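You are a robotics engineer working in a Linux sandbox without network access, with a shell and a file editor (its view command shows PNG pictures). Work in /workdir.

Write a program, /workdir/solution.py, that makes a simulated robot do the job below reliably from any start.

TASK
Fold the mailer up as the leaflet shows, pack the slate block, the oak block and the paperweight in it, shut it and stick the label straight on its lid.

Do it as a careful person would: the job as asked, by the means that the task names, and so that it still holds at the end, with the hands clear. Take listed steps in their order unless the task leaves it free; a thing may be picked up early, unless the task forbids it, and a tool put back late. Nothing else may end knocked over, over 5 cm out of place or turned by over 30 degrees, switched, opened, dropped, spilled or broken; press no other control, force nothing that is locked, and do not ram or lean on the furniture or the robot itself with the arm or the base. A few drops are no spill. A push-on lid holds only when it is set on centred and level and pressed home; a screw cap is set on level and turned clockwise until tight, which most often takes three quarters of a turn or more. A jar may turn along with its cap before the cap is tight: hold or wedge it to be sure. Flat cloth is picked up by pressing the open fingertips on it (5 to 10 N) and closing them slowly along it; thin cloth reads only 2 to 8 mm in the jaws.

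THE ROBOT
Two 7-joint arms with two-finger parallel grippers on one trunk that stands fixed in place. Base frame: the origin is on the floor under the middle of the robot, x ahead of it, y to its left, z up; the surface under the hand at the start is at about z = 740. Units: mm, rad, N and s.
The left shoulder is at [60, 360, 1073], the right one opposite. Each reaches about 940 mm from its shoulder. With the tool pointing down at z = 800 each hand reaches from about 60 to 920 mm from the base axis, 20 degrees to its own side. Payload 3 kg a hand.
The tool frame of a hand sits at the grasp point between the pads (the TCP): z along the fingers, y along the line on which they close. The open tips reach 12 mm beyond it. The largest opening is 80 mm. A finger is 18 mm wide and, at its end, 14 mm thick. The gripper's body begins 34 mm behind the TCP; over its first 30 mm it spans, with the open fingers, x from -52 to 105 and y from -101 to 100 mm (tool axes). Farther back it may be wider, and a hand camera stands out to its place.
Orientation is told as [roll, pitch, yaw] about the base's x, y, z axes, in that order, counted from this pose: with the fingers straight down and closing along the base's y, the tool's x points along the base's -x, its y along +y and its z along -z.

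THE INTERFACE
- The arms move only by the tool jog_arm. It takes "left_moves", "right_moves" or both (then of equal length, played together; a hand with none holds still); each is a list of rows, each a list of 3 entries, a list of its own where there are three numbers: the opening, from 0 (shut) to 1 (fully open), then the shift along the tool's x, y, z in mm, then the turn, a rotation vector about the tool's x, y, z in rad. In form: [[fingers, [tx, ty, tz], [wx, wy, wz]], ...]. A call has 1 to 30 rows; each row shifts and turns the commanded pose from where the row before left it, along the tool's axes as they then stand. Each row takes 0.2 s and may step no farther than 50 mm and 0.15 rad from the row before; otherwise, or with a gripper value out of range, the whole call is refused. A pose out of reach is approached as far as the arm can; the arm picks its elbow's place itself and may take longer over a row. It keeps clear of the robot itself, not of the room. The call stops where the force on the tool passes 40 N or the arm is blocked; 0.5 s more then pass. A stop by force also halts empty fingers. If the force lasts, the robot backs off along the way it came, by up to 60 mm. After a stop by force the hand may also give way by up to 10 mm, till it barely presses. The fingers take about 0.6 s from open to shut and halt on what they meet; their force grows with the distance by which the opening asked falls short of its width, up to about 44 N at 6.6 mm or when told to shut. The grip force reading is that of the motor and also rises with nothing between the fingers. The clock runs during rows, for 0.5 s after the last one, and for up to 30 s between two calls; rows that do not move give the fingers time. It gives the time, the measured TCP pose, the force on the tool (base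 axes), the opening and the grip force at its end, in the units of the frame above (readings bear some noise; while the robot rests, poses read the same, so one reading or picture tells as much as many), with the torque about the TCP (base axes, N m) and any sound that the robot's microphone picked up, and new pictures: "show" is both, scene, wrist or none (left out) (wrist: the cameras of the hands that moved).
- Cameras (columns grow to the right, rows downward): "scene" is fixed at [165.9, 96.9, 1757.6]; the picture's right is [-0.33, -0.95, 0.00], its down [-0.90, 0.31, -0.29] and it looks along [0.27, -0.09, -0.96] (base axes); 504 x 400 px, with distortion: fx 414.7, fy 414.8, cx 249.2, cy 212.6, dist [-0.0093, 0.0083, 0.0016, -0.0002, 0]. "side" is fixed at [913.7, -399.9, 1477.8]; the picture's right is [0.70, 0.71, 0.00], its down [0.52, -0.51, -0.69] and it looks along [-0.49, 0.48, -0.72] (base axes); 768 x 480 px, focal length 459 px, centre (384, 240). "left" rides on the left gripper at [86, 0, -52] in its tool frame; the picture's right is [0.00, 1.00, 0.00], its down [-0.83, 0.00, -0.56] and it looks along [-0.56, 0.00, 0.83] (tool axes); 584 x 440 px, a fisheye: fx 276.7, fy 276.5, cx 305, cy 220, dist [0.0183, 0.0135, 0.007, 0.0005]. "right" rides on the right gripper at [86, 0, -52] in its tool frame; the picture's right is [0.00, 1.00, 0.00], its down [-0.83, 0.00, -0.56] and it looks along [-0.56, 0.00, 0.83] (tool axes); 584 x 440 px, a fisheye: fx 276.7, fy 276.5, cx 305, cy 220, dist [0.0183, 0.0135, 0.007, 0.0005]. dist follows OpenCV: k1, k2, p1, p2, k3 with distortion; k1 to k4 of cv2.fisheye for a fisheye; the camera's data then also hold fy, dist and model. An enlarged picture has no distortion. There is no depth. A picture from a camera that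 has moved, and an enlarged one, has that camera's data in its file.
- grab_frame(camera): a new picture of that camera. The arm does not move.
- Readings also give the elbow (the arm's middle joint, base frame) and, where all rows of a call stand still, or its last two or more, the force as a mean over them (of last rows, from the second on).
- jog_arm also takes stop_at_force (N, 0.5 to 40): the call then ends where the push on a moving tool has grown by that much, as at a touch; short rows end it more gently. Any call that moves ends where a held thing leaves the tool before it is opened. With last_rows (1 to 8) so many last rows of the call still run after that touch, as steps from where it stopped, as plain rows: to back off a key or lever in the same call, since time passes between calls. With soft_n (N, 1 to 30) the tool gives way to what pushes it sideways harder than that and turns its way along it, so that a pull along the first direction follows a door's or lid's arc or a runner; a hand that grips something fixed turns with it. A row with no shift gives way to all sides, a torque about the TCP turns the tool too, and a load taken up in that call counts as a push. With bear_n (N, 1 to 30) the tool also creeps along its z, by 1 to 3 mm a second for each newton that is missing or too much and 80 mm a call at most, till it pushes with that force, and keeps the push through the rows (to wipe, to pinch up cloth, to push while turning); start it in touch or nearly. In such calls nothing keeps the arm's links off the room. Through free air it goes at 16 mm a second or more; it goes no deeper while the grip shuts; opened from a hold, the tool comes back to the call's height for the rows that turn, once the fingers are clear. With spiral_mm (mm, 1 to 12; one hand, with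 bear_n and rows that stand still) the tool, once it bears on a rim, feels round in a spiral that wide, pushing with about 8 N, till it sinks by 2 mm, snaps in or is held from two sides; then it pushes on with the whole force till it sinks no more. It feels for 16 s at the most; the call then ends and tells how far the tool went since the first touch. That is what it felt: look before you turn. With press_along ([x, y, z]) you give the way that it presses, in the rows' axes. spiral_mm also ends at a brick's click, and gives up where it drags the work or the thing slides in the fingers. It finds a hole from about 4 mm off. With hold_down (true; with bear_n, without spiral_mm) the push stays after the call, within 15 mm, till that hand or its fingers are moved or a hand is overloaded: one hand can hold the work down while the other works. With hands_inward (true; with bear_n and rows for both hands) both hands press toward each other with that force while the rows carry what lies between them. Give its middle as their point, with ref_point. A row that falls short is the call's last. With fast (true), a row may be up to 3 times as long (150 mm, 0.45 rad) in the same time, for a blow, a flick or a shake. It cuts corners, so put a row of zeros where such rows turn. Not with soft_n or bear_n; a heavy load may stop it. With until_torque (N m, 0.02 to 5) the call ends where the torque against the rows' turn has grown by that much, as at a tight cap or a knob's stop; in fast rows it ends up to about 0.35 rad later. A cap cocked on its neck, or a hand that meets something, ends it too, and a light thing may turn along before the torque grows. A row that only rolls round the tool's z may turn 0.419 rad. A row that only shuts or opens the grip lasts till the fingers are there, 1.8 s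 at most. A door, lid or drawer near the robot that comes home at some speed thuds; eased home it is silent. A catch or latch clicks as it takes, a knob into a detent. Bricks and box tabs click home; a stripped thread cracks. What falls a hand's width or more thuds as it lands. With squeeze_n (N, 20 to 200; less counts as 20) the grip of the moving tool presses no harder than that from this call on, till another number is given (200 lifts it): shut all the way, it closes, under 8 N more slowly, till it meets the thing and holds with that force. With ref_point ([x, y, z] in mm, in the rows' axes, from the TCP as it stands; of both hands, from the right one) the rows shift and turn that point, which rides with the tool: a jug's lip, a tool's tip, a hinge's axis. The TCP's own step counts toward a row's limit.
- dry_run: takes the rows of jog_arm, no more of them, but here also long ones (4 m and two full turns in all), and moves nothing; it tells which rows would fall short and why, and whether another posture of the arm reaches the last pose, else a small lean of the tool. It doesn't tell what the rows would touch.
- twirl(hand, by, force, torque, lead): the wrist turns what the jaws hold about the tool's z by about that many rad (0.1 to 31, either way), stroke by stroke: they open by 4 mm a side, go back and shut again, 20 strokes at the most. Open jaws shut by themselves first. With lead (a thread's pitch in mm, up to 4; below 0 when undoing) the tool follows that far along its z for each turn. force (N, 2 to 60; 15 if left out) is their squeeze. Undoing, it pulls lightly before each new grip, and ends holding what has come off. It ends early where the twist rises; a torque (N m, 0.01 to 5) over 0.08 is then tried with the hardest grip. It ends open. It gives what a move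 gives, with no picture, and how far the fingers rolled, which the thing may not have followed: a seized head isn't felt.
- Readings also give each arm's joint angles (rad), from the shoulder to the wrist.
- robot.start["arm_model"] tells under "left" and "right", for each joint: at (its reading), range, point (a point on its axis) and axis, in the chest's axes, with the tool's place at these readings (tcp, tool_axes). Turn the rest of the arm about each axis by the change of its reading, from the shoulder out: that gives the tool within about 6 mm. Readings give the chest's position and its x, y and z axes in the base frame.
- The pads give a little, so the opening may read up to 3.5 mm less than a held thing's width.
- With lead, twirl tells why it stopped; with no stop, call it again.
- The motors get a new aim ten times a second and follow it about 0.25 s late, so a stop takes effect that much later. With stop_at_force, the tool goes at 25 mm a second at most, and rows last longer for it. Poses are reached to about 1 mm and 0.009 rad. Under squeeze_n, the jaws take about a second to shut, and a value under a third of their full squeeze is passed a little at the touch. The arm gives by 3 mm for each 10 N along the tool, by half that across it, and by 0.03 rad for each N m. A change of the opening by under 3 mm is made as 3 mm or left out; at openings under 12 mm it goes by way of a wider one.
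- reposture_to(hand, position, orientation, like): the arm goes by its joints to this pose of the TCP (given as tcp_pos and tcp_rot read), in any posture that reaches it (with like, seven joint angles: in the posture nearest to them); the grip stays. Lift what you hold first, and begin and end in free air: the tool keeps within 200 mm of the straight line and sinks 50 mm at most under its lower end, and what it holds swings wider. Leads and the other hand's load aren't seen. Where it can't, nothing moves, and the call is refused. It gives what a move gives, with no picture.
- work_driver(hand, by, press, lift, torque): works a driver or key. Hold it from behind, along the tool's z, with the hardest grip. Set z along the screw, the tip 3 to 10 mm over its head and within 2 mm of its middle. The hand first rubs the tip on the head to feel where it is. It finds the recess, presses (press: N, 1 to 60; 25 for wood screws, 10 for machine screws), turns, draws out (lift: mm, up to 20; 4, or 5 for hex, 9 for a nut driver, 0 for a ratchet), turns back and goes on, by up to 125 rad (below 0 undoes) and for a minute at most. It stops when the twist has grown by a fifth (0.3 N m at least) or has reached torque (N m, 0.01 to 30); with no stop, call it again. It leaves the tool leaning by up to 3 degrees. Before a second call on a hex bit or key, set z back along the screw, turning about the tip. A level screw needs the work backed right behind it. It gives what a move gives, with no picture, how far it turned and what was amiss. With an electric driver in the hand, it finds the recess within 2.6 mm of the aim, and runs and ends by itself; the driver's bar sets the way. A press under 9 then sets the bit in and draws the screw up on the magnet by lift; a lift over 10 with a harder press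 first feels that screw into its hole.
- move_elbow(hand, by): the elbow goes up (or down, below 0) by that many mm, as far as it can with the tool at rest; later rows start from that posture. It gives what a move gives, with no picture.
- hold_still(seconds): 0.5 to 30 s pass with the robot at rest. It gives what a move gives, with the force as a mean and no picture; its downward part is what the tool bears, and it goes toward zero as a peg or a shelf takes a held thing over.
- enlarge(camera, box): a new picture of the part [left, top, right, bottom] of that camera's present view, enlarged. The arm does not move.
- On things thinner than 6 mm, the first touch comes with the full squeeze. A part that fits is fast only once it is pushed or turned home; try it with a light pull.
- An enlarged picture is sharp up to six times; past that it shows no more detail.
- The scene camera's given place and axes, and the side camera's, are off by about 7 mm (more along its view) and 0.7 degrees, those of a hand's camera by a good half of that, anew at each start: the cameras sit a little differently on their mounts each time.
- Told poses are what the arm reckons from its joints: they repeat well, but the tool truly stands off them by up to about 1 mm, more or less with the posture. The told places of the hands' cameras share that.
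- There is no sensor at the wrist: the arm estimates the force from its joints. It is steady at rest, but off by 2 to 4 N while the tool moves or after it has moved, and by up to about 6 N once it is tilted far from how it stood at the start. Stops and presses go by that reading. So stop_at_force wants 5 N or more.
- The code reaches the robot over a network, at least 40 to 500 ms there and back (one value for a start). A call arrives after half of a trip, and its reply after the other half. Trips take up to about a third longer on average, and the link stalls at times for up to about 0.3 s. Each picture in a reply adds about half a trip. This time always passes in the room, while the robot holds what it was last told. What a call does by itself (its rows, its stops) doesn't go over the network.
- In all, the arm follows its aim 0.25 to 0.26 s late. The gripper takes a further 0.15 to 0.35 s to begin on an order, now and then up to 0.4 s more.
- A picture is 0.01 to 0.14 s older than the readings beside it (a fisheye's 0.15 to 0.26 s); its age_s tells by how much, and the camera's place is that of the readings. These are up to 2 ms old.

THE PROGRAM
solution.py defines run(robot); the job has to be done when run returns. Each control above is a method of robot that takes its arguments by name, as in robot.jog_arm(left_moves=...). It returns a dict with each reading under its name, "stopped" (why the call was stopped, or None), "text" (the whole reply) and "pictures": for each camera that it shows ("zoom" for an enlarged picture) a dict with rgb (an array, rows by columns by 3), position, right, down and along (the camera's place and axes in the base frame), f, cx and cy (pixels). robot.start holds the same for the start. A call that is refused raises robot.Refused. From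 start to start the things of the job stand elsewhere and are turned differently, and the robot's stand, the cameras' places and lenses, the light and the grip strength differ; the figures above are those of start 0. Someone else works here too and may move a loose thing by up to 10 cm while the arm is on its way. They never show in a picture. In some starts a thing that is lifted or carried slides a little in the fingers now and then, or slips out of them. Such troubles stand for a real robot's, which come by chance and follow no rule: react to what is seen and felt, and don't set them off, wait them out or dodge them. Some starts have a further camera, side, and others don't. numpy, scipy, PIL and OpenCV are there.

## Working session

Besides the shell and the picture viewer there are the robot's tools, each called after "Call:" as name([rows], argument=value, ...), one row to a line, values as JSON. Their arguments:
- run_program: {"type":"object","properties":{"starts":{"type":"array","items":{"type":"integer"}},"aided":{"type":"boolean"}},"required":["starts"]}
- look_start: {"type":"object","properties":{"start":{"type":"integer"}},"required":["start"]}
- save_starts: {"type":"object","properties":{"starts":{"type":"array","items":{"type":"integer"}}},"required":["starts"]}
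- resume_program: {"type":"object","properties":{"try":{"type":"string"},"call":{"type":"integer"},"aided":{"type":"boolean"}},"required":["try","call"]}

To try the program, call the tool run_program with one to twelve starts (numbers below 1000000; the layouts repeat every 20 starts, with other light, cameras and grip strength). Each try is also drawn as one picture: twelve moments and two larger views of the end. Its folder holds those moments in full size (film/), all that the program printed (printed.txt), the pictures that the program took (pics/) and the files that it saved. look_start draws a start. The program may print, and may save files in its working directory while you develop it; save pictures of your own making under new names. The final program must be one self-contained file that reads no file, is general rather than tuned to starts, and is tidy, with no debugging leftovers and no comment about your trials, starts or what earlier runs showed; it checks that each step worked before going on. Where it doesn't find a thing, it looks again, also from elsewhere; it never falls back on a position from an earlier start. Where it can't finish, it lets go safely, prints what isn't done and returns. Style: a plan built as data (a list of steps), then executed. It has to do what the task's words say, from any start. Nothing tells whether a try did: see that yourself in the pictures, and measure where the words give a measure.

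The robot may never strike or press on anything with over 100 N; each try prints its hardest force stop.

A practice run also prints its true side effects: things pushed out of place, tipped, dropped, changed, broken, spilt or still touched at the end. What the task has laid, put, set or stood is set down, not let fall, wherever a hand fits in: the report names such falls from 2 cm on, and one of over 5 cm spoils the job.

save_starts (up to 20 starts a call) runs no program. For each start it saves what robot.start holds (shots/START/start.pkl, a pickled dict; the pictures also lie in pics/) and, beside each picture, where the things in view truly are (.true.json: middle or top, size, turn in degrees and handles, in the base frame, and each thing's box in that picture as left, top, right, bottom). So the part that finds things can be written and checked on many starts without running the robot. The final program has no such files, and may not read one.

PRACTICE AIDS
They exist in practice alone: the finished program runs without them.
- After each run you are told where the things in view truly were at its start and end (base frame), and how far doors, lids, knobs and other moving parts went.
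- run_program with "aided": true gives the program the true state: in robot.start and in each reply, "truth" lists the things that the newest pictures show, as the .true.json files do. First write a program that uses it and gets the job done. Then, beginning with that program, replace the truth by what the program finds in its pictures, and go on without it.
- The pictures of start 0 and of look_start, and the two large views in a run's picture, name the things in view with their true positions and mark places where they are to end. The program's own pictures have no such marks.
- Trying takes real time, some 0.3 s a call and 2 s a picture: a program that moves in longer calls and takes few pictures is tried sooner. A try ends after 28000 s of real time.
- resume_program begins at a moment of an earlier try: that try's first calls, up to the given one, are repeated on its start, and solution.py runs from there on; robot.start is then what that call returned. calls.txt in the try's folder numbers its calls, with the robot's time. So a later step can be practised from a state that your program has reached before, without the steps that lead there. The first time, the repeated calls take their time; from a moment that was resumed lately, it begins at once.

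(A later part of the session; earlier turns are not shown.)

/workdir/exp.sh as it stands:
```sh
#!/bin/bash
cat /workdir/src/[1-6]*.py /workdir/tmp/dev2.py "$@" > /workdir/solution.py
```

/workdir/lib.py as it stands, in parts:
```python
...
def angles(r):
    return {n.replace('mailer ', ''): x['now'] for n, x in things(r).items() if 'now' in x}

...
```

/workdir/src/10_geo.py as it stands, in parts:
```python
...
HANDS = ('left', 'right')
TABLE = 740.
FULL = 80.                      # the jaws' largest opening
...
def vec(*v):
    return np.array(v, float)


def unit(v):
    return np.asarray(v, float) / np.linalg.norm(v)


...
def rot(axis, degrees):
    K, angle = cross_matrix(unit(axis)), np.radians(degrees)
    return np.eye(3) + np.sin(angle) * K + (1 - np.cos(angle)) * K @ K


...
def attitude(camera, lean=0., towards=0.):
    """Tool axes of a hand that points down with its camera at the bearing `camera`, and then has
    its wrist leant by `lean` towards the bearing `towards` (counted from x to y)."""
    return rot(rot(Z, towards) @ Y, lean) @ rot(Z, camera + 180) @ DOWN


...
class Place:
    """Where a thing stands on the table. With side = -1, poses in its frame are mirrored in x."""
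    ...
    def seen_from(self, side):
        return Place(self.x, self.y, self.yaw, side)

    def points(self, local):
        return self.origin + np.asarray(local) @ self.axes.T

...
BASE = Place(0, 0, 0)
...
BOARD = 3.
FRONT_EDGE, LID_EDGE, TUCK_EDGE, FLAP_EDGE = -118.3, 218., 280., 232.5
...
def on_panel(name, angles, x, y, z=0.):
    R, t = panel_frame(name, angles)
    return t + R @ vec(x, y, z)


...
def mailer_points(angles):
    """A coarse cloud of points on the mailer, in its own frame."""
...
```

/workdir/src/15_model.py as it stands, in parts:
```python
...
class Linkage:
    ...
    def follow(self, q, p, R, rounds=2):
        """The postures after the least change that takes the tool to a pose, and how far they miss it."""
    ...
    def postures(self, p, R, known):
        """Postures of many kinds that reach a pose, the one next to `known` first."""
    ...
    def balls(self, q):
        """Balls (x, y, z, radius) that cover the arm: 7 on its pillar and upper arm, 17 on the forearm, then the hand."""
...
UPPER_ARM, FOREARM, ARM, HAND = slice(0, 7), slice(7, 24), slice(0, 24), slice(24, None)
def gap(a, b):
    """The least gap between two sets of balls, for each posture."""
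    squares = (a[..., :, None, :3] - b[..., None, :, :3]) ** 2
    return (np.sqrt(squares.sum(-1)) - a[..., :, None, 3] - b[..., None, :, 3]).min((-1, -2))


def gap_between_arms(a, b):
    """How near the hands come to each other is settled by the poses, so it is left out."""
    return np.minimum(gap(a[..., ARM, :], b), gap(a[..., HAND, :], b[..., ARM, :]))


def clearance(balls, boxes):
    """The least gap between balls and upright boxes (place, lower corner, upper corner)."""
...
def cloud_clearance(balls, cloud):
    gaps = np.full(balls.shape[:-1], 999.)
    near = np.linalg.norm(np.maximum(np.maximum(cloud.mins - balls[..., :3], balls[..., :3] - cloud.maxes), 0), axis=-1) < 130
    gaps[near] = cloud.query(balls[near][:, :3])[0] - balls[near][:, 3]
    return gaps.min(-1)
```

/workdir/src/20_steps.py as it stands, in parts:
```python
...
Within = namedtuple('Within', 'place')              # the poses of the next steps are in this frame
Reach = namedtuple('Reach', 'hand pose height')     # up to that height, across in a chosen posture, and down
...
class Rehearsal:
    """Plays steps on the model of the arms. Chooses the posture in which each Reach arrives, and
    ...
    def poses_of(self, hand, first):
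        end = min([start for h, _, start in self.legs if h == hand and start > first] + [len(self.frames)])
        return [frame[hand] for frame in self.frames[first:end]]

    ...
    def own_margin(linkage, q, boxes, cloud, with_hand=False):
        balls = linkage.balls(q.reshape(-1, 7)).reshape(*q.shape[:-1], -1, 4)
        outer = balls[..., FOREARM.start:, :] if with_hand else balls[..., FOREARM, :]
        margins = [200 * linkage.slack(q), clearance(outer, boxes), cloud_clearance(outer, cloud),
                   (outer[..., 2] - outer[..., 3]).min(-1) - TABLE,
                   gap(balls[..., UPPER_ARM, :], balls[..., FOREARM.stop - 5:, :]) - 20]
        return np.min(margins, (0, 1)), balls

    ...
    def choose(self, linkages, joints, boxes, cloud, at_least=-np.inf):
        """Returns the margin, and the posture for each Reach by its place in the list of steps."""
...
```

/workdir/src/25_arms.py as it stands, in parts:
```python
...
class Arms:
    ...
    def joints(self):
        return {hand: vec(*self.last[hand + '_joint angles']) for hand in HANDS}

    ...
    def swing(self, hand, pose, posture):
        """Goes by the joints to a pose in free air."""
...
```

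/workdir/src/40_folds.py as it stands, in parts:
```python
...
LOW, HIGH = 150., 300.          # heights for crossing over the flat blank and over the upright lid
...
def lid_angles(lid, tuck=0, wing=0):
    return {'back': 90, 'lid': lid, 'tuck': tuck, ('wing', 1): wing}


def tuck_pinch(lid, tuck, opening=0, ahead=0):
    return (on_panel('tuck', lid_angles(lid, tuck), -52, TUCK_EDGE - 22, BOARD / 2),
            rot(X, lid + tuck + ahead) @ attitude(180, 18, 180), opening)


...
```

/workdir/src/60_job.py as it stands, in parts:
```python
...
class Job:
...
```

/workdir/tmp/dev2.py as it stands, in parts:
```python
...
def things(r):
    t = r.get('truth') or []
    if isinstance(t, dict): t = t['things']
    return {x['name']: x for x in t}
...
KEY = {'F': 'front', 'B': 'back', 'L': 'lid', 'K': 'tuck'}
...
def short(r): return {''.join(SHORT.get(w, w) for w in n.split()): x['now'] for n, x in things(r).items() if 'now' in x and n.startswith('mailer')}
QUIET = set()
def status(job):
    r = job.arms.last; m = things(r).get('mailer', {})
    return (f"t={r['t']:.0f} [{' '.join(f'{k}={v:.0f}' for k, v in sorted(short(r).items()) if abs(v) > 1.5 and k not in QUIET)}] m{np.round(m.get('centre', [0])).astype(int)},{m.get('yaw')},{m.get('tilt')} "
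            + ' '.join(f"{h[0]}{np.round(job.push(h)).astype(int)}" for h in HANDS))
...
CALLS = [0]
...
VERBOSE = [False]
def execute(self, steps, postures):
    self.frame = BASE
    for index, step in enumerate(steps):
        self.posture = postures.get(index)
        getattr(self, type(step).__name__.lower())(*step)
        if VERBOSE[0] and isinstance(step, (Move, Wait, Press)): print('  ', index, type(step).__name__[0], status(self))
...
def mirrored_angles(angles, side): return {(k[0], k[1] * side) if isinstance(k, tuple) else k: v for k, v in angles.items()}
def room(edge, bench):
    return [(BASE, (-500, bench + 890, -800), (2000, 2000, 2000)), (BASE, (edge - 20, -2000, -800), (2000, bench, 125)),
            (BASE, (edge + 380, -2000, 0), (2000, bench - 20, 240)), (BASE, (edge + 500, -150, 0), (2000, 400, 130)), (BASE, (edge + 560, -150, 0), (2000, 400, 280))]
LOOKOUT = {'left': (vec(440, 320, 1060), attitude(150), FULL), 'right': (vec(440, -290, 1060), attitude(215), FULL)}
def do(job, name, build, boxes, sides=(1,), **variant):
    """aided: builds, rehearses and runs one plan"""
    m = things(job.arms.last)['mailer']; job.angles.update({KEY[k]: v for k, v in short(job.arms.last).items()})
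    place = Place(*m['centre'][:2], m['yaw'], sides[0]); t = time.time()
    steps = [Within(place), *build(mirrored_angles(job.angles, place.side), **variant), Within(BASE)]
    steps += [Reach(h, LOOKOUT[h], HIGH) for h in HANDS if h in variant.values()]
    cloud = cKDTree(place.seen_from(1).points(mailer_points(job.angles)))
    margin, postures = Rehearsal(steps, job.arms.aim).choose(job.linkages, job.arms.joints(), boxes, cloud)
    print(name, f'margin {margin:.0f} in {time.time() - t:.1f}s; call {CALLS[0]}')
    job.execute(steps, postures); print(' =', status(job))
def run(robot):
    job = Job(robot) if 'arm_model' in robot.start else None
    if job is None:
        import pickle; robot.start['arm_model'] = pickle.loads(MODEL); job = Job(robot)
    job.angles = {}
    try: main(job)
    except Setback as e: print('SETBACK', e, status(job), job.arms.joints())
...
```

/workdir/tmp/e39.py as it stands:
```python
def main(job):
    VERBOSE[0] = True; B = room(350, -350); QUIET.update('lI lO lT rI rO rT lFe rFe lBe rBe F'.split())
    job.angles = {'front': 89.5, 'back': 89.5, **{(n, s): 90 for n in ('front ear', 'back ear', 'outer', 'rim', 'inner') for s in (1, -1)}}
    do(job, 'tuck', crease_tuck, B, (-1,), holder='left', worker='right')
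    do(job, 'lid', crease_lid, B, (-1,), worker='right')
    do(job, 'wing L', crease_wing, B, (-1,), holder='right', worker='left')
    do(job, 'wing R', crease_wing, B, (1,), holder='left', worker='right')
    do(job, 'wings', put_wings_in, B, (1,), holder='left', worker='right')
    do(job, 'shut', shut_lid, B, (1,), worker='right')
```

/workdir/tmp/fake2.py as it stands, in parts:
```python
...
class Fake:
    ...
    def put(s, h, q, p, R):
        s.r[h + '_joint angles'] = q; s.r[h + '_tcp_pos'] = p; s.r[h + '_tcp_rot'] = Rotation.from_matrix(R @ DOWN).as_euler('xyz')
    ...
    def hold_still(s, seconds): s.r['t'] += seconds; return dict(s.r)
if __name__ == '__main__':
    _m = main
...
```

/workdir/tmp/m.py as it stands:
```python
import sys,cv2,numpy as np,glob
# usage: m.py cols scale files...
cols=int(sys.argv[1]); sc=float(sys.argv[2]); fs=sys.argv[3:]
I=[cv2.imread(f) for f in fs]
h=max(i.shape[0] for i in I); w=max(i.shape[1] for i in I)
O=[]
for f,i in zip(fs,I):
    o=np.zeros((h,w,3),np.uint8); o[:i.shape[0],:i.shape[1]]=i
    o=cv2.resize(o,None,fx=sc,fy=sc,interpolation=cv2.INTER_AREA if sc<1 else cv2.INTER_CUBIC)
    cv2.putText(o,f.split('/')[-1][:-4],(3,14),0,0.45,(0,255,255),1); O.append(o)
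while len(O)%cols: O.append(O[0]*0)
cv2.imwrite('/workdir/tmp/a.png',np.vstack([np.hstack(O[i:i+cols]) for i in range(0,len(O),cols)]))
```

```bash
cd /workdir && sed -i "s/vec(440, 320, 1060)/vec(440, 320, 320)/; s/vec(440, -290, 1060)/vec(440, -290, 320)/" tmp/dev2.py && ./exp.sh tmp/e39.py && time python3 tmp/fake2.py 8 478 18 -90; python3 tmp/m.py 3 0.8 runs/002_start6/pics/00[1-6]_zoom.png
```

```text
tuck margin -1 in 0.5s; call 0
 = t=42 [] m[478  18 741],-90.0,0 l[0 0 0] r[0 0 0]
lid margin -23 in 0.2s; call 22
 = t=71 [] m[478  18 741],-90.0,0 l[0 0 0] r[0 0 0]
wing L margin 41 in 0.4s; call 35
 = t=106 [] m[478  18 741],-90.0,0 l[0 0 0] r[0 0 0]
wing R margin 15 in 0.4s; call 53
 = t=141 [] m[478  18 741],-90.0,0 l[0 0 0] r[0 0 0]Traceback (most recent call last):
  File "/workdir/tmp/fake2.py", line 30, in <module>
    run(Fake(int(sys.argv[1]), list(map(float, sys.argv[2:5]))))
    ~~~^^^^^^^^^^^^^^^^^^^^^^^^^^^^^^^^^^^^^^^^^^^^^^^^^^^^^^^^^
  File "<string>", line 906, in run
  File "/workdir/tmp/fake2.py", line 29, in main
    globals()['VERBOSE'] = V([False]); _m(job)
                                       ~~^^^^^
  File "<string>", line 916, in main
  File "<string>", line 895, in do
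  File "<string>", line 771, in put_wings_in
KeyError: 'lid'

real	0m2.213s
user	0m2.147s
sys	0m0.249s
```

View /workdir/tmp/a.png

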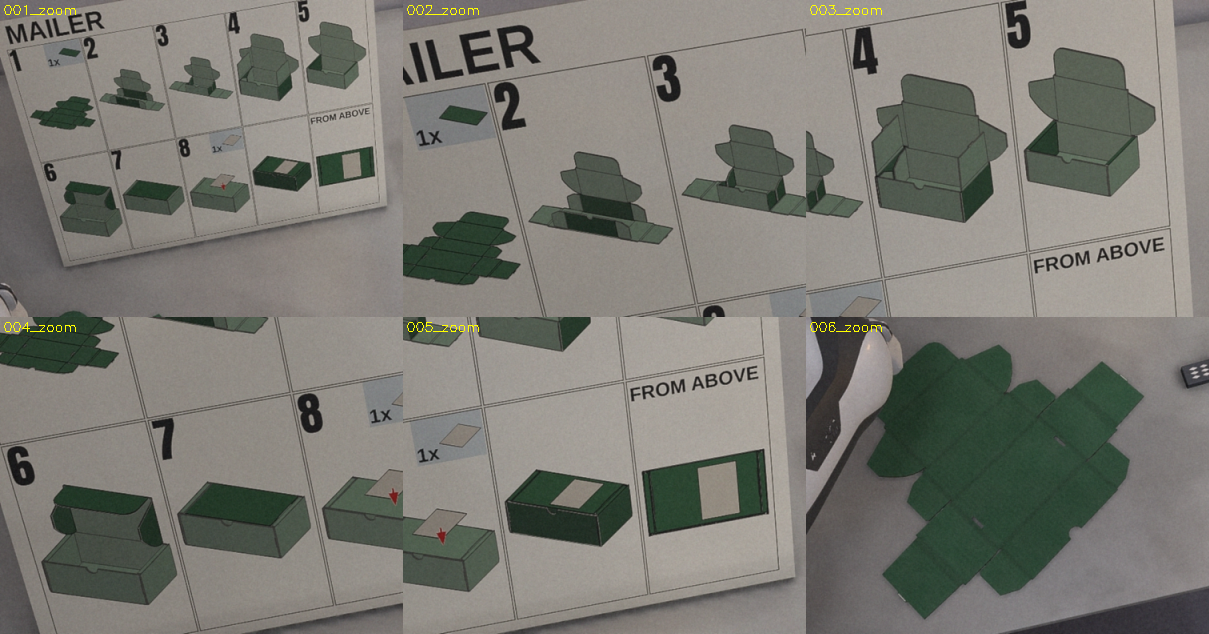

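```bash
cd /workdir && cat >> tmp/dev2.py <<'EOF'
def explain(job, steps, postures, boxes, cloud):
    """which margin is the least on each leg"""
    r = Rehearsal(steps, job.arms.aim); out = []; now = job.arms.joints(); tracks = {h: [None] * len(r.frames) for h in HANDS}; legs = []
    for hand, index, first in r.legs:
        L = job.linkages[hand]; q = (now[hand] if index is None else postures[index])[None]; q0 = q[0]; qs = []; worst = 0
        for i, pose in enumerate(r.poses_of(hand, first)):
            a, miss = L.follow(q, *pose[:2]); worst = max(worst, abs(a - q).max() / .7, miss[0] / 25); q = a; qs.append(q[0]); tracks[hand][first + i] = q[0]
        legs.append((hand, index, first, np.array(qs), worst, now[hand])); now[hand] = q[0]
    for hand, index, first, qs, worst, before in legs:
        L = job.linkages[hand]; o = HANDS[hand == 'left']; ob = job.linkages[o].balls(np.array(tracks[o][first:first + len(qs)]))
        def parts(qs, sl, ob):
            b = L.balls(qs); s = np.minimum(qs - L.range[:, 0], L.range[:, 1] - qs).min(0)
            d = {f'q{s.argmin() + 1}': 200 * s.min(), 'straight': 200 * (qs[:, 3].min() - .55), 'cloud': cloud_clearance(b[:, sl], cloud).min(), 'table': (b[:, sl, 2] - b[:, sl, 3]).min() - TABLE,
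                 'self': gap(b[:, UPPER_ARM], b[:, FOREARM.stop - 5:]).min() - 20, 'other': (gap_between_arms(b, ob) if sl == FOREARM else gap(b, ob)).min() - 15}
            d.update({f'box{i}': clearance(b[:, sl], [x]).min() for i, x in enumerate(boxes)}); return d
        d = parts(qs, FOREARM, ob); d['strain'] = 80 * (1 - worst)
        if index is not None: d.update({'way ' + k: v for k, v in parts(np.linspace(before, qs[0], 7)[1:-1], slice(7, None), ob[:1]).items()})
        low = {k: round(v) for k, v in d.items() if v < 25}
        if low: out.append(f'{hand}{index} {low} q={qs[0].round(1).tolist()}')
    return out
EOF
python3 - <<'EOF'
s = open('/workdir/tmp/dev2.py').read()
s = s.replace("    job.execute(steps, postures); print(' =', status(job))", "    if postures and margin < 20: print('   ' + '\\n   '.join(explain(job, steps, postures, boxes, cloud)))\n    job.execute(steps, postures); print(' =', status(job))")
open('/workdir/tmp/dev2.py', 'w').write(s)
EOF
./exp.sh tmp/e39.py && python3 tmp/fake2.py 8 478 18 -90 2>&1 | head -20
```

```text
tuck margin -1 in 0.5s; call 0
   right5 {'q5': 12, 'strain': -1} q=[2.2, -0.9, -1.5, 2.1, -0.8, 1.0, -0.5]
 = t=42 [] m[478  18 741],-90.0,0 l[0 0 0] r[0 0 0]
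lid margin -23 in 0.2s; call 22
   right1 {'q5': -23, 'strain': -6} q=[2.3, -1.3, -1.4, 2.1, -1.1, 1.3, -0.3]
 = t=71 [] m[478  18 741],-90.0,0 l[0 0 0] r[0 0 0]
wing L margin 41 in 0.4s; call 35
 = t=106 [] m[478  18 741],-90.0,0 l[0 0 0] r[0 0 0]
wing R margin 15 in 0.4s; call 53
   left1 {'q5': 15} q=[-1.2, -0.8, 1.4, 2.2, 1.1, 1.3, -1.8]
 = t=141 [] m[478  18 741],-90.0,0 l[0 0 0] r[0 0 0]
Traceback (most recent call last):
  File "/workdir/tmp/fake2.py", line 30, in <module>
    run(Fake(int(sys.argv[1]), list(map(float, sys.argv[2:5]))))
    ~~~^^^^^^^^^^^^^^^^^^^^^^^^^^^^^^^^^^^^^^^^^^^^^^^^^^^^^^^^^
  File "<string>", line 907, in run
  File "/workdir/tmp/fake2.py", line 29, in main
    globals()['VERBOSE'] = V([False]); _m(job)
                                       ~~^^^^^
  File "<string>", line 937, in main
```

```bash
cd /workdir && python3 - <<'EOF'
s = open('/workdir/tmp/dev2.py').read()
a = s.index('def do(job'); b = s.index('def run(robot)')
s = s[:a] + '''def plan(job, place, build, boxes, variant, at_least=-np.inf):
    steps = [Within(place), *build(mirrored_angles(job.angles, place.side), **variant), Within(BASE)]
    steps += [Reach(h, LOOKOUT[h], HIGH) for h in HANDS if h in variant.values()]
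    cloud = cKDTree(place.seen_from(1).points(mailer_points(job.angles)))
    margin, postures = Rehearsal(steps, job.arms.aim).choose(job.linkages, job.arms.joints(), boxes, cloud, at_least)
    return margin, steps, postures, cloud
def do(job, name, build, boxes, *variants):
    """aided: builds, rehearses and runs one plan"""
    m = things(job.arms.last)['mailer']; job.angles.update({KEY[k]: v for k, v in short(job.arms.last).items()}); t = time.time()
    got = [(plan(job, Place(*m['centre'][:2], m['yaw'], side), build, boxes, v), side, v) for side, v in variants]
    (margin, steps, postures, cloud), side, v = max(got, key=lambda g: g[0][0])
    print(name, side, v, f'margins {[round(g[0][0]) for g in got]} in {time.time() - t:.1f}s; call {CALLS[0]}')
    if postures and margin < 20: print('   ' + '\\n   '.join(explain(job, steps, postures, boxes, cloud)))
    job.execute(steps, postures); print(' =', status(job))
LR, RL = dict(holder='left', worker='right'), dict(holder='right', worker='left')
''' + s[b:]
open('/workdir/tmp/dev2.py', 'w').write(s)
EOF
cat > tmp/e39.py <<'EOF'
def main(job):
    VERBOSE[0] = True; B = room(350, -350); QUIET.update('lI lO lT rI rO rT lFe rFe lBe rBe F'.split())
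    job.angles = {'front': 89.5, 'back': 89.5, 'lid': 26, 'tuck': 42, **{(n, s): 90 for n in ('front ear', 'back ear', 'outer', 'rim', 'inner') for s in (1, -1)}}
    job.angles.update(lid=0, tuck=0)
    do(job, 'tuck', crease_tuck, B, (-1, LR), (1, RL))
    do(job, 'lid', crease_lid, B, (-1, dict(worker='right')), (1, dict(worker='left')))
    do(job, 'wing L', crease_wing, B, (-1, RL))
    do(job, 'wing R', crease_wing, B, (1, LR))
    do(job, 'wings', put_wings_in, B, (1, LR))
    do(job, 'shut', shut_lid, B, (1, dict(worker='right')), (-1, dict(worker='left')))
EOF
./exp.sh tmp/e39.py && for p in "478 18" "560 18" "560 80" "620 50"; do echo == $p; python3 tmp/fake2.py 8 $p -90 2>&1 | grep -v '^ =' ; done
```

```text
== 478 18
tuck -1 {'holder': 'left', 'worker': 'right'} margins [-1, -46] in 0.8s; call 0
   right5 {'q5': 12, 'strain': -1} q=[2.2, -0.9, -1.5, 2.1, -0.8, 1.0, -0.5]
lid -1 {'worker': 'right'} margins [-23, -54] in 0.4s; call 22
   right1 {'q5': -23, 'strain': -6} q=[2.3, -1.3, -1.4, 2.1, -1.1, 1.3, -0.3]
wing L -1 {'holder': 'right', 'worker': 'left'} margins [41] in 0.3s; call 35
wing R 1 {'holder': 'left', 'worker': 'right'} margins [15] in 0.3s; call 53
   left1 {'q5': 15} q=[-1.2, -0.8, 1.4, 2.2, 1.1, 1.3, -1.8]
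wings 1 {'holder': 'left', 'worker': 'right'} margins [29] in 0.3s; call 71
shut 1 {'worker': 'right'} margins [50, 49] in 0.3s; call 82
== 560 18
tuck -1 {'holder': 'left', 'worker': 'right'} margins [-1, -48] in 0.7s; call 0
   right5 {'q5': 1, 'strain': 19} q=[2.4, -0.9, -1.7, 1.9, -0.7, 1.0, -0.7]
lid -1 {'worker': 'right'} margins [-21, -72] in 0.3s; call 22
   right1 {'q1': -17, 'strain': -21} q=[2.4, -0.9, -1.7, 1.9, -0.7, 1.0, -0.7]
wing L -1 {'holder': 'right', 'worker': 'left'} margins [38] in 0.4s; call 35
wing R 1 {'holder': 'left', 'worker': 'right'} margins [-14] in 0.3s; call 53
   left1 {'q2': -14} q=[-1.6, -1.3, 1.4, 1.9, 1.5, 1.8, -1.9]
wings 1 {'holder': 'left', 'worker': 'right'} margins [37] in 0.3s; call 71
shut -1 {'worker': 'left'} margins [45, 48] in 0.3s; call 82
== 560 80
tuck -1 {'holder': 'left', 'worker': 'right'} margins [6, -71] in 0.7s; call 0
   right5 {'strain': 6} q=[-0.4, 0.6, 1.1, 1.8, -0.4, 0.9, -0.8]
lid -1 {'worker': 'right'} margins [-9, -116] in 0.3s; call 22
   right1 {'strain': -9} q=[-0.4, 0.6, 1.1, 1.8, -0.4, 0.9, -0.8]
wing L -1 {'holder': 'right', 'worker': 'left'} margins [34] in 0.4s; call 35
wing R 1 {'holder': 'left', 'worker': 'right'} margins [13] in 0.3s; call 53
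   left1 {'q5': 13} q=[-1.6, -1.0, 1.5, 1.9, 1.3, 1.6, -2.0]
wings 1 {'holder': 'left', 'worker': 'right'} margins [30] in 0.3s; call 71
shut -1 {'worker': 'left'} margins [-999, 48] in 0.2s; call 82
== 620 50
tuck -1 {'holder': 'left', 'worker': 'right'} margins [-7, -34] in 0.7s; call 0
   right5 {'q5': -7, 'way cloud': -3} q=[-0.5, 1.1, 1.4, 1.6, -0.9, 1.2, -0.6]
lid -1 {'worker': 'right'} margins [-25, -88] in 0.3s; call 22
   right1 {'q5': 21, 'strain': -25} q=[-0.4, 0.8, 1.1, 1.6, -0.5, 1.0, -0.8]
wing L -1 {'holder': 'right', 'worker': 'left'} margins [12] in 0.4s; call 35
   right1 {'way cloud': 12} q=[-0.5, 1.1, 1.4, 1.6, -0.9, 1.2, -0.6]
wing R 1 {'holder': 'left', 'worker': 'right'} margins [22] in 0.3s; call 53
wings 1 {'holder': 'left', 'worker': 'right'} margins [45] in 0.3s; call 71
shut 1 {'worker': 'right'} margins [-999, -999] in 0.1s; call 82
Traceback (most recent call last):
  File "/workdir/tmp/fake2.py", line 30, in <module>
    run(Fake(int(sys.argv[1]), list(map(float, sys.argv[2:5]))))
    ~~~^^^^^^^^^^^^^^^^^^^^^^^^^^^^^^^^^^^^^^^^^^^^^^^^^^^^^^^^^
  File "<string>", line 911, in run
  File "/workdir/tmp/fake2.py", line 29, in main
    globals()['VERBOSE'] = V([False]); _m(job)
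                                       ~~^^^^^
  File "<string>", line 943, in main
  File "<string>", line 904, in do
  File "<string>", line 882, in execute
AttributeError: 'NoneType' object has no attribute 'get'
```

```bash
cd /workdir && python3 - <<'EOF'
s = open('/workdir/src/40_folds.py').read()
s = s.replace("""    return (on_panel('tuck', lid_angles(lid, tuck), -52, TUCK_EDGE - 22, BOARD / 2),
            rot(X, lid + tuck + ahead) @ attitude(180, 18, 180), opening)""",
"""    return (on_panel('tuck', lid_angles(lid, tuck), -56, TUCK_EDGE - 24, BOARD / 2),
            rot(X, lid + tuck + ahead) @ attitude(180, 52, 180), opening)""")
open('/workdir/src/40_folds.py', 'w').write(s)
EOF
./exp.sh tmp/e39.py && for p in "478 18" "560 18" "420 50" "520 100"; do echo == $p; python3 tmp/fake2.py 8 $p -90 2>&1 | grep -v '^ =' ; done
```

```text
== 478 18
tuck -1 {'holder': 'left', 'worker': 'right'} margins [-20, -41] in 1.0s; call 0
   right5 {'q5': -20, 'way cloud': 19} q=[1.9, 0.5, -1.7, 2.3, 1.5, 1.4, -2.1]
lid 1 {'worker': 'left'} margins [-97, -76] in 0.4s; call 22
   left1 {'q7': -76, 'strain': 18} q=[1.9, 0.5, -1.7, 2.3, 1.5, 1.4, -2.2]
wing L -1 {'holder': 'right', 'worker': 'left'} margins [11] in 0.4s; call 35
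   right1 {'q5': 11} q=[1.9, 0.5, -1.7, 2.3, 1.5, 1.4, -2.1]
wing R 1 {'holder': 'left', 'worker': 'right'} margins [-4] in 0.4s; call 53
   left1 {'q7': -4} q=[1.9, 0.5, -1.7, 2.3, 1.5, 1.4, -2.2]
wings 1 {'holder': 'left', 'worker': 'right'} margins [23] in 0.3s; call 71
shut -1 {'worker': 'left'} margins [50, 52] in 0.3s; call 82
== 560 18
tuck -1 {'holder': 'left', 'worker': 'right'} margins [-21, -33] in 0.7s; call 0
   right5 {'q6': -21} q=[-0.8, 0.5, 1.3, 2.1, 0.6, 0.7, -1.7]
lid -1 {'worker': 'right'} margins [-62, -80] in 0.3s; call 22
   right1 {'q6': -62, 'box1': -33} q=[-0.8, 0.5, 1.2, 2.1, 0.7, 0.7, -1.8]
wing L -1 {'holder': 'right', 'worker': 'left'} margins [16] in 0.4s; call 35
   right1 {'q5': 16} q=[-1.6, -0.8, 1.6, 2.0, 1.7, 1.6, -2.1]
wing R 1 {'holder': 'left', 'worker': 'right'} margins [9] in 0.3s; call 53
   left1 {'q5': 9} q=[-1.7, -1.0, 1.5, 2.1, 1.8, 1.8, -2.1]
wings 1 {'holder': 'left', 'worker': 'right'} margins [37] in 0.4s; call 71
shut -1 {'worker': 'left'} margins [45, 48] in 0.3s; call 82
== 420 50
tuck 1 {'holder': 'right', 'worker': 'left'} margins [-51, -28] in 0.7s; call 0
   left5 {'q7': -28, 'way cloud': 18} q=[2.1, 0.7, -2.0, 2.5, 1.5, 1.6, -2.2]
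lid 1 {'worker': 'left'} margins [-144, -99] in 0.3s; call 22
   left1 {'q7': -99, 'self': -12, 'strain': -70} q=[2.2, 0.5, -2.1, 2.5, 1.5, 1.4, -2.2]
   left12 {'way q1': -12, 'way self': 2} q=[1.9, 1.2, -2.1, 2.5, 0.9, 1.5, -1.2]
wing L -1 {'holder': 'right', 'worker': 'left'} margins [-23] in 0.3s; call 35
   right1 {'q5': -23} q=[-0.9, -0.5, 1.3, 2.4, 1.6, 1.3, -2.1]
wing R 1 {'holder': 'left', 'worker': 'right'} margins [-22] in 0.3s; call 53
   left1 {'q4': -22, 'self': -8} q=[2.2, 0.5, -2.1, 2.5, 1.5, 1.4, -2.2]
   left14 {'way q4': 0, 'way self': 9} q=[1.9, 1.2, -2.1, 2.5, 0.9, 1.5, -1.2]
wings 1 {'holder': 'left', 'worker': 'right'} margins [11] in 0.3s; call 71
   right1 {'q4': 22} q=[0.3, -0.3, 0.0, 2.5, 0.7, 0.8, -0.1]
   left2 {'q4': 11, 'self': 15} q=[1.9, 1.0, -2.0, 2.5, 1.3, 1.7, -0.7]
shut -1 {'worker': 'left'} margins [26, 49] in 0.3s; call 82
== 520 100
tuck 1 {'holder': 'right', 'worker': 'left'} margins [-34, -4] in 0.7s; call 0
   left5 {'q7': -4} q=[-1.7, -0.8, 1.5, 2.2, 1.6, 1.8, -2.3]
lid 1 {'worker': 'left'} margins [-79, -50] in 0.3s; call 22
   left1 {'q7': -50} q=[-1.7, -0.8, 1.5, 2.2, 1.6, 1.8, -2.3]
   left12 {'way q4': 23} q=[-1.3, -1.3, 1.1, 2.5, 1.0, 1.6, -1.2]
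wing L -1 {'holder': 'right', 'worker': 'left'} margins [2] in 0.3s; call 35
   right1 {'q5': 2} q=[1.7, 0.6, -1.4, 2.1, 1.6, 1.3, -2.0]
wing R 1 {'holder': 'left', 'worker': 'right'} margins [21] in 0.3s; call 53
wings 1 {'holder': 'left', 'worker': 'right'} margins [33] in 0.3s; call 71
shut -1 {'worker': 'left'} margins [38, 47] in 0.3s; call 82
```

```bash
cd /workdir && cat > tmp/d11.py <<'EOF'
import sys
lean = float(sys.argv[1]); sys.argv = ['x']
exec(open('/workdir/tmp/fake2.py').read().replace("__name__ == '__main__'", "False"))
def tuck_pinch(lid, tuck, opening=0, ahead=0):
    return (on_panel('tuck', lid_angles(lid, tuck), -54, TUCK_EDGE - 23, BOARD / 2), rot(X, lid + tuck + ahead) @ attitude(180, lean, 180), opening)
f = Fake(8, [478, 18, -90]); job = Job(f); B = room(350, -350)
for h in HANDS:
    p = BASE.pose(LOOKOUT[h]); q = job.linkages[h].postures(*p[:2], job.linkages[h].rest)[0]; f.put(h, q, *p[:2]); job.arms.aim[h] = p
job.arms.last = f.r
base = {'front': 89.5, 'back': 89.5, **{(n, s): 90 for n in ('front ear', 'back ear', 'outer', 'rim', 'inner') for s in (1, -1)}}
T = [('tuck', crease_tuck, dict(lid=0, tuck=0), [(s, v) for s in (1, -1) for v in (LR, RL)]),
     ('lid', crease_lid, dict(lid=0, tuck=47), [(s, dict(worker=h)) for s in (1, -1) for h in HANDS]),
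     ('wingL', crease_wing, dict(lid=30, tuck=45), [(-1, LR), (-1, RL)]), ('wingR', crease_wing, dict(lid=30, tuck=45), [(1, LR), (1, RL)]),
     ('wings', put_wings_in, dict(lid=30, tuck=45), [(1, LR), (1, RL)])]
for x, y in ((500, 30), (600, 30)):
  for yaw in (-150, -120, -90, -60, -30, 90):
    out = []
    for name, build, A, V in T:
        job.angles = {**base, **A}
        out.append(f'{name} {max(plan(job, Place(x, y, yaw, s), build, B, v, -30)[0] for s, v in V):.0f}')
    print(lean, x, y, yaw, ' '.join(out), flush=True)
EOF
export OMP_NUM_THREADS=1 OPENBLAS_NUM_THREADS=1; (python3 tmp/d11.py 0; python3 tmp/d11.py 18) > tmp/o1.txt & python3 tmp/d11.py 35 > tmp/o2.txt; wait; cat tmp/o1.txt tmp/o2.txt
```

```text
0.0 500 30 -150 tuck 26 lid 0 wingL -7 wingR -75 wings 22
0.0 500 30 -120 tuck 48 lid 36 wingL 60 wingR -17 wings 12
0.0 500 30 -90 tuck 36 lid 14 wingL 48 wingR 32 wings 37
0.0 500 30 -60 tuck 44 lid 37 wingL 3 wingR 58 wings -17
0.0 500 30 -30 tuck 54 lid 16 wingL -17 wingR -4 wings 4
0.0 500 30 90 tuck 36 lid -102 wingL -999 wingR -999 wings 26
0.0 600 30 -150 tuck -3 lid -6 wingL -999 wingR -88 wings -999
0.0 600 30 -120 tuck 48 lid 32 wingL 47 wingR 3 wings 48
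0.0 600 30 -90 tuck 29 lid 24 wingL 36 wingR 24 wings 43
0.0 600 30 -60 tuck 40 lid 26 wingL 4 wingR 44 wings 50
0.0 600 30 -30 tuck 2 lid -24 wingL 27 wingR -999 wings -999
0.0 600 30 90 tuck -23 lid -299 wingL -999 wingR -999 wings 36
18.0 500 30 -150 tuck 39 lid 49 wingL 45 wingR -22 wings 22
18.0 500 30 -120 tuck 32 lid 12 wingL 24 wingR -15 wings 12
18.0 500 30 -90 tuck 5 lid 8 wingL 33 wingR 28 wings 37
18.0 500 30 -60 tuck 31 lid 13 wingL -15 wingR 32 wings -17
18.0 500 30 -30 tuck 49 lid 45 wingL -4 wingR 42 wings 4
18.0 500 30 90 tuck 36 lid 26 wingL 55 wingR -6 wings 26
18.0 600 30 -150 tuck 47 lid -6 wingL -999 wingR -56 wings -999
18.0 600 30 -120 tuck 42 lid 23 wingL 24 wingR -70 wings 48
18.0 600 30 -90 tuck -2 lid 33 wingL 27 wingR 3 wings 43
18.0 600 30 -60 tuck 43 lid 16 wingL -13 wingR -8 wings 50
18.0 600 30 -30 tuck 44 lid 11 wingL -8 wingR -999 wings -999
18.0 600 30 90 tuck 24 lid -192 wingL -999 wingR -999 wings 36
35.0 500 30 -150 tuck 46 lid 50 wingL 47 wingR -39 wings 22
35.0 500 30 -120 tuck 29 lid 43 wingL 37 wingR -72 wings 12
35.0 500 30 -90 tuck -38 lid -29 wingL -37 wingR -39 wings 37
35.0 500 30 -60 tuck 33 lid 32 wingL 2 wingR 29 wings -17
35.0 500 30 -30 tuck 21 lid 49 wingL -4 wingR 48 wings 4
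35.0 500 30 90 tuck 36 lid 50 wingL 55 wingR -6 wings 26
35.0 600 30 -150 tuck 32 lid 49 wingL -999 wingR -9 wings -999
35.0 600 30 -120 tuck 18 lid 43 wingL 37 wingR 10 wings 48
35.0 600 30 -90 tuck -44 lid -20 wingL -21 wingR -5 wings 43
35.0 600 30 -60 tuck 27 lid 36 wingL 27 wingR 24 wings 50
35.0 600 30 -30 tuck -22 lid 46 wingL 10 wingR -999 wings -999
35.0 600 30 90 tuck 24 lid -60 wingL 6 wingR -999 wings 36
```

```bash
cd /workdir && python3 - <<'EOF'
s = open('/workdir/src/40_folds.py').read()
s = s.replace("""    return (on_panel('tuck', lid_angles(lid, tuck), -56, TUCK_EDGE - 24, BOARD / 2),
            rot(X, lid + tuck + ahead) @ attitude(180, 52, 180), opening)""",
"""    return (on_panel('tuck', lid_angles(lid, tuck), -45, TUCK_EDGE - 20, BOARD / 2),
            rot(X, lid + tuck + ahead) @ attitude(180), opening)""")
open('/workdir/src/40_folds.py', 'w').write(s)
EOF
./exp.sh tmp/e39.py && for p in "478 18"; do echo == $p; python3 tmp/fake2.py 8 $p -90 2>&1 | grep -v '^ =' ; done
```

```text
== 478 18
tuck -1 {'holder': 'left', 'worker': 'right'} margins [38, 25] in 0.8s; call 0
lid -1 {'worker': 'right'} margins [5, 3] in 0.3s; call 22
   right1 {'q2': 5, 'table': 15, 'strain': 15} q=[1.6, 0.2, -1.0, 2.0, 0.2, 1.0, -1.1]
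wing L -1 {'holder': 'right', 'worker': 'left'} margins [49] in 0.4s; call 35
wing R 1 {'holder': 'left', 'worker': 'right'} margins [33] in 0.4s; call 53
wings 1 {'holder': 'left', 'worker': 'right'} margins [29] in 0.3s; call 71
shut 1 {'worker': 'right'} margins [50, 49] in 0.3s; call 82
```

Call:
resume_program(try="058_start8", call=215, aided=true)

```text
start 8: the program ran to its end; ended at 470 s after 11 calls; force stops 0; side effects: gift mailer front is still touched; gift mailer flap is still touched; picture: runs/060_start8/film.png
truly, at the start (base frame, mm): mailer middle [555.0, 78.0, 741.0], turned -90.0 degrees; slate block middle [777.0, -94.0, 748.0], turned -9.0 degrees; mailer inside top [559.0, 78.0, 743.0], turned -90.0 degrees; oak block middle [777.0, -162.0, 748.0], turned 4.0 degrees; paperweight middle [607.0, -241.0, 749.0], turned -11.0 degrees; label middle [692.0, 383.0, 815.0], turned -107.0 degrees; mailer left front ear middle [473.0, 191.0, 741.0], turned to -0.0 degrees (shut 90.0, open 0.0); mailer left outer wall middle [556.0, 205.0, 741.0], turned to -0.0 degrees (shut 90.0, open 0.0); mailer left wall top middle [556.0, 242.0, 741.0], turned to -0.0 degrees (shut 90.0, open 0.0); mailer left inner wall middle [557.0, 278.0, 741.0], turned to -0.0 degrees (shut 90.0, open 0.0); mailer front wall middle [471.0, 78.0, 741.0], turned to 0.0 degrees (shut 90.0, open 0.0); mailer left back ear middle [640.0, 190.0, 741.0], turned to 0.0 degrees (shut 90.0, open 0.0); mailer back wall middle [640.0, 77.0, 741.0], turned to -0.0 degrees (shut 90.0, open 0.0); mailer right inner wall middle [554.0, -122.0, 741.0], turned to -0.0 degrees (shut 90.0, open 0.0); mailer right wall top middle [554.0, -86.0, 741.0],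 turned to -0.0 degrees (shut 90.0, open 0.0); mailer right outer wall middle [554.0, -49.0, 741.0], turned to -0.0 degrees (shut 90.0, open 0.0)
truly, at the end (base frame, mm): mailer middle [479.0, 19.0, 742.0], turned -90.0 degrees; slate block middle [472.0, -16.0, 751.0], turned 0.0 degrees; mailer inside top [483.0, 19.0, 743.0], turned -90.0 degrees; oak block middle [472.0, 72.0, 751.0], turned 0.0 degrees; paperweight middle [473.0, 27.0, 752.0], turned 0.0 degrees; label middle [692.0, 383.0, 815.0], turned -107.0 degrees; mailer tuck flap middle [526.0, 19.0, 931.0], turned to 43.6 degrees (shut 90.0, open 0.0); mailer left front ear middle [449.0, 109.0, 774.0], turned to 89.4 degrees (shut 90.0, open 0.0); mailer front wall middle [427.0, 18.0, 775.0], turned to 89.1 degrees (shut 90.0, open 0.0); mailer left inner wall middle [479.0, 105.0, 776.0], turned to 88.5 degrees (shut 90.0, open 0.0); mailer left wall top middle [479.0, 109.0, 809.0], turned to 90.9 degrees (shut 90.0, open 0.0); mailer left outer wall middle [478.0, 112.0, 775.0], turned to 89.6 degrees (shut 90.0, open 0.0); mailer left back ear middle [509.0, 109.0, 775.0], turned to 89.4 degrees (shut 90.0, open 0.0); mailer lid middle [539.0, 19.0, 858.0], turned to -3.0 degrees (shut 90.0, open 0.0); mailer right lid wing middle [540.0, -87.0, 858.0], turned to -0.0 degrees (shut 90.0, open 0.0); mailer back wall middle [532.0, 19.0, 775.0], turned to 87.1 degrees (shut 90.0, open 0.0)
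truly, parts that move: mailer left front ear turns from 90 (shut) to 0 (open) degrees: -0 at the start, -0 to 89.4 on the way, 89.4 at the end; mailer left outer wall turns from 90 (shut) to 0 (open) degrees: -0 at the start, -0 to 89.6 on the way, 89.6 at the end; mailer left wall top turns from 90 (shut) to 0 (open) degrees: -0 at the start, -0 to 91 on the way, 90.9 at the end; mailer left inner wall turns from 90 (shut) to 0 (open) degrees: -0 at the start, -0 to 88.5 on the way, 88.5 at the end; mailer front wall turns from 90 (shut) to 0 (open) degrees: 0 at the start, 0 to 89.8 on the way, 89.1 at the end; mailer left back ear turns from 90 (shut) to 0 (open) degrees: 0 at the start, 0 to 89.4 on the way, 89.4 at the end; mailer back wall turns from 90 (shut) to 0 (open) degrees: -0 at the start, -0 to 89.5 on the way, 87.1 at the end; mailer right inner wall turns from 90 (shut) to 0 (open) degrees: -0 at the start, -0 to 94.5 on the way, 94.5 at the end
tuck -1 {'holder': 'left', 'worker': 'right'} margins [38, 25] in 0.9s; call 0
   2 M t=457 [B=89] m[478  18 741],-90.0,0 l[1 2 1] r[ 2 -1 -1]
   3 M t=458 [B=89] m[478  18 741],-90.0,0 l[0 1 0] r[ 1  0 -1]
   6 M t=466 [B=90] m[477  18 742],-90.0,0 l[-1  2  4] r[ 0 -2 -1]
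   7 M t=468 [B=90] m[477  18 741],-90.0,0 l[0 2 4] r[ 1 -1 -1]
   NOTE 470.2 right hand out of reach, approached as far as the arm can: row 9 (row 9: the arm would meet the other arm; short by 3.0 mm and 0.07 rad)
SETBACK a pose was out of reach t=470 [B=87 K=44 L=-3] m[479  19 742],-90.0,0 l[-1  1  2] r[ 1  2 -2] {'left': array([-0.1,  0.5,  0.8,  2.5,  1.1,  0. , -2.1]), 'right': array([ 1.9,  0.5, -1.3,  2.5, -0.1, -0. , -0.6])}
```

```bash
cd /workdir && cat > tmp/d12.py <<'EOF'
import sys
sys.argv = ['x']
exec(open('/workdir/tmp/fake2.py').read().replace("__name__ == '__main__'", "False"))
f = Fake(8, [478, 18, -90])
ql, qr = vec(-0.1,  0.5,  0.8,  2.5,  1.1,  0. , -2.1), vec(1.9,  0.5, -1.3,  2.5, -0.1, -0. , -0.6)
a, b = f.K['left'].balls(ql[None])[0], f.K['right'].balls(qr[None])[0]
D = np.linalg.norm(a[:, None, :3] - b[None, :, :3], axis=2) - a[:, None, 3] - b[None, :, 3]
for k in np.argsort(D.ravel())[:6]:
    i, j = divmod(k, len(b)); print(i, j, D[i, j].round(), a[i], b[j])
EOF
python3 tmp/d12.py; ls runs/060_start8/film
```

```text
19 21 97.0 [344.9 115.7 997.3  52. ] [ 320.8  -80.8 1035.1   52. ]
22 21 101.0 [344.9 115.7 997.3  48. ] [ 320.8  -80.8 1035.1   52. ]
38 34 105.0 [424.6  64.1 863.4  22. ] [445.7 -63.8 948.2  28. ]
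19 14 115.0 [344.9 115.7 997.3  52. ] [ 296.3  -73.  1053.4   36. ]
22 14 119.0 [344.9 115.7 997.3  48. ] [ 296.3  -73.  1053.4   36. ]
38 33 119.0 [424.6  64.1 863.4  22. ] [465.1 -66.2 963.8  28. ]
00_446s.png
01_446s.png
02_446s.png
03_470s.png
04_470s.png
05_470s.png
06_470s.png
07_470s.png
08_470s.png
09_470s.png
10_470s.png
11_470s.png
```

View /workdir/runs/060_start8/film.png

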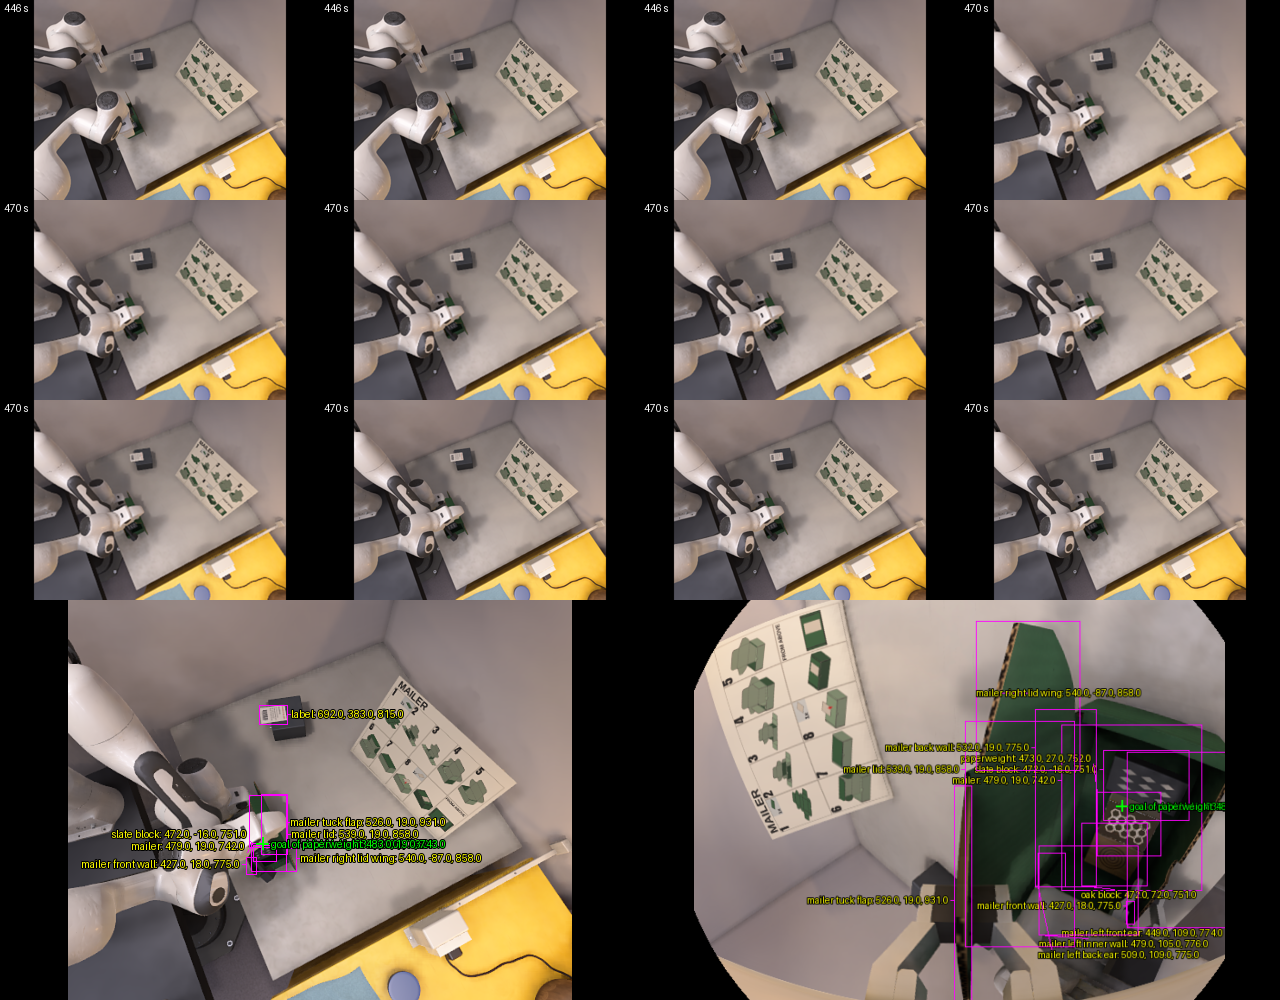

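```bash
cd /workdir && cat > tmp/e40.py <<'EOF'
import re, pickle
def main(job):
    rng = np.random.default_rng(1); A = job.arms; log = []
    print(A.joints()); np.set_printoptions(precision=3)
    for trial in range(14):
        # left hand somewhere in the middle, high up; right hand to its right, then dry runs towards it
        for h in ('right',):
            p = BASE.pose(LOOKOUT[h]); Q = job.linkages[h].postures(*p[:2], job.linkages[h].rest)
            try: A.swing(h, p, Q[0])
            except Setback as e: print(e)
        for h, y in (('left', 130), ('right', -230)):
            for k in range(20):
                p = (vec(rng.uniform(420, 560), y, 1050), attitude(rng.uniform(0, 360), rng.uniform(0, 55), rng.uniform(0, 360)), FULL)
                L = job.linkages[h]; Q = L.postures(*p[:2], L.rest)
                if not len(Q): continue
                b = L.balls(Q); o = HANDS[h == 'left']; ob = job.linkages[o].balls(A.joints()[o][None])
                m = np.min([Rehearsal.own_margin(L, Q[None], room(350, -350), cKDTree(np.zeros((1, 3))))[0], gap(b, ob) - 100], 0)
                s = np.minimum(m, 45) - 10 * abs(Q - L.rest)[:, :6].sum(1)
                if m[s.argmax()] < 40 or abs(Q[s.argmax()] - L.rest)[:6].sum() > 3.5: continue
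                try: A.swing(h, p, Q[s.argmax()]); break
                except Setback as e: print(e)
        for k in range(10):
            mover = HANDS[k % 2]; other = HANDS[1 - k % 2]; p, R = A.pose(mover); target = A.pose(other)[0] + rng.uniform(-1, 1, 3) * (120, 0, 120)
            d = unit(target - p) * 12
            rows = [[1, (R.T @ d).tolist(), [0, 0, 0]]] * 30
            r = job.arms.robot.dry_run(**{mover + '_moves': rows})
            log.append((A.joints(), mover, p, R, d, r['text']))
            if trial == 0: print(r['text'][:300])
    pickle.dump(log, open('gaps.pkl', 'wb'))
EOF
./exp.sh tmp/e40.py
```

```text
(no output)
```

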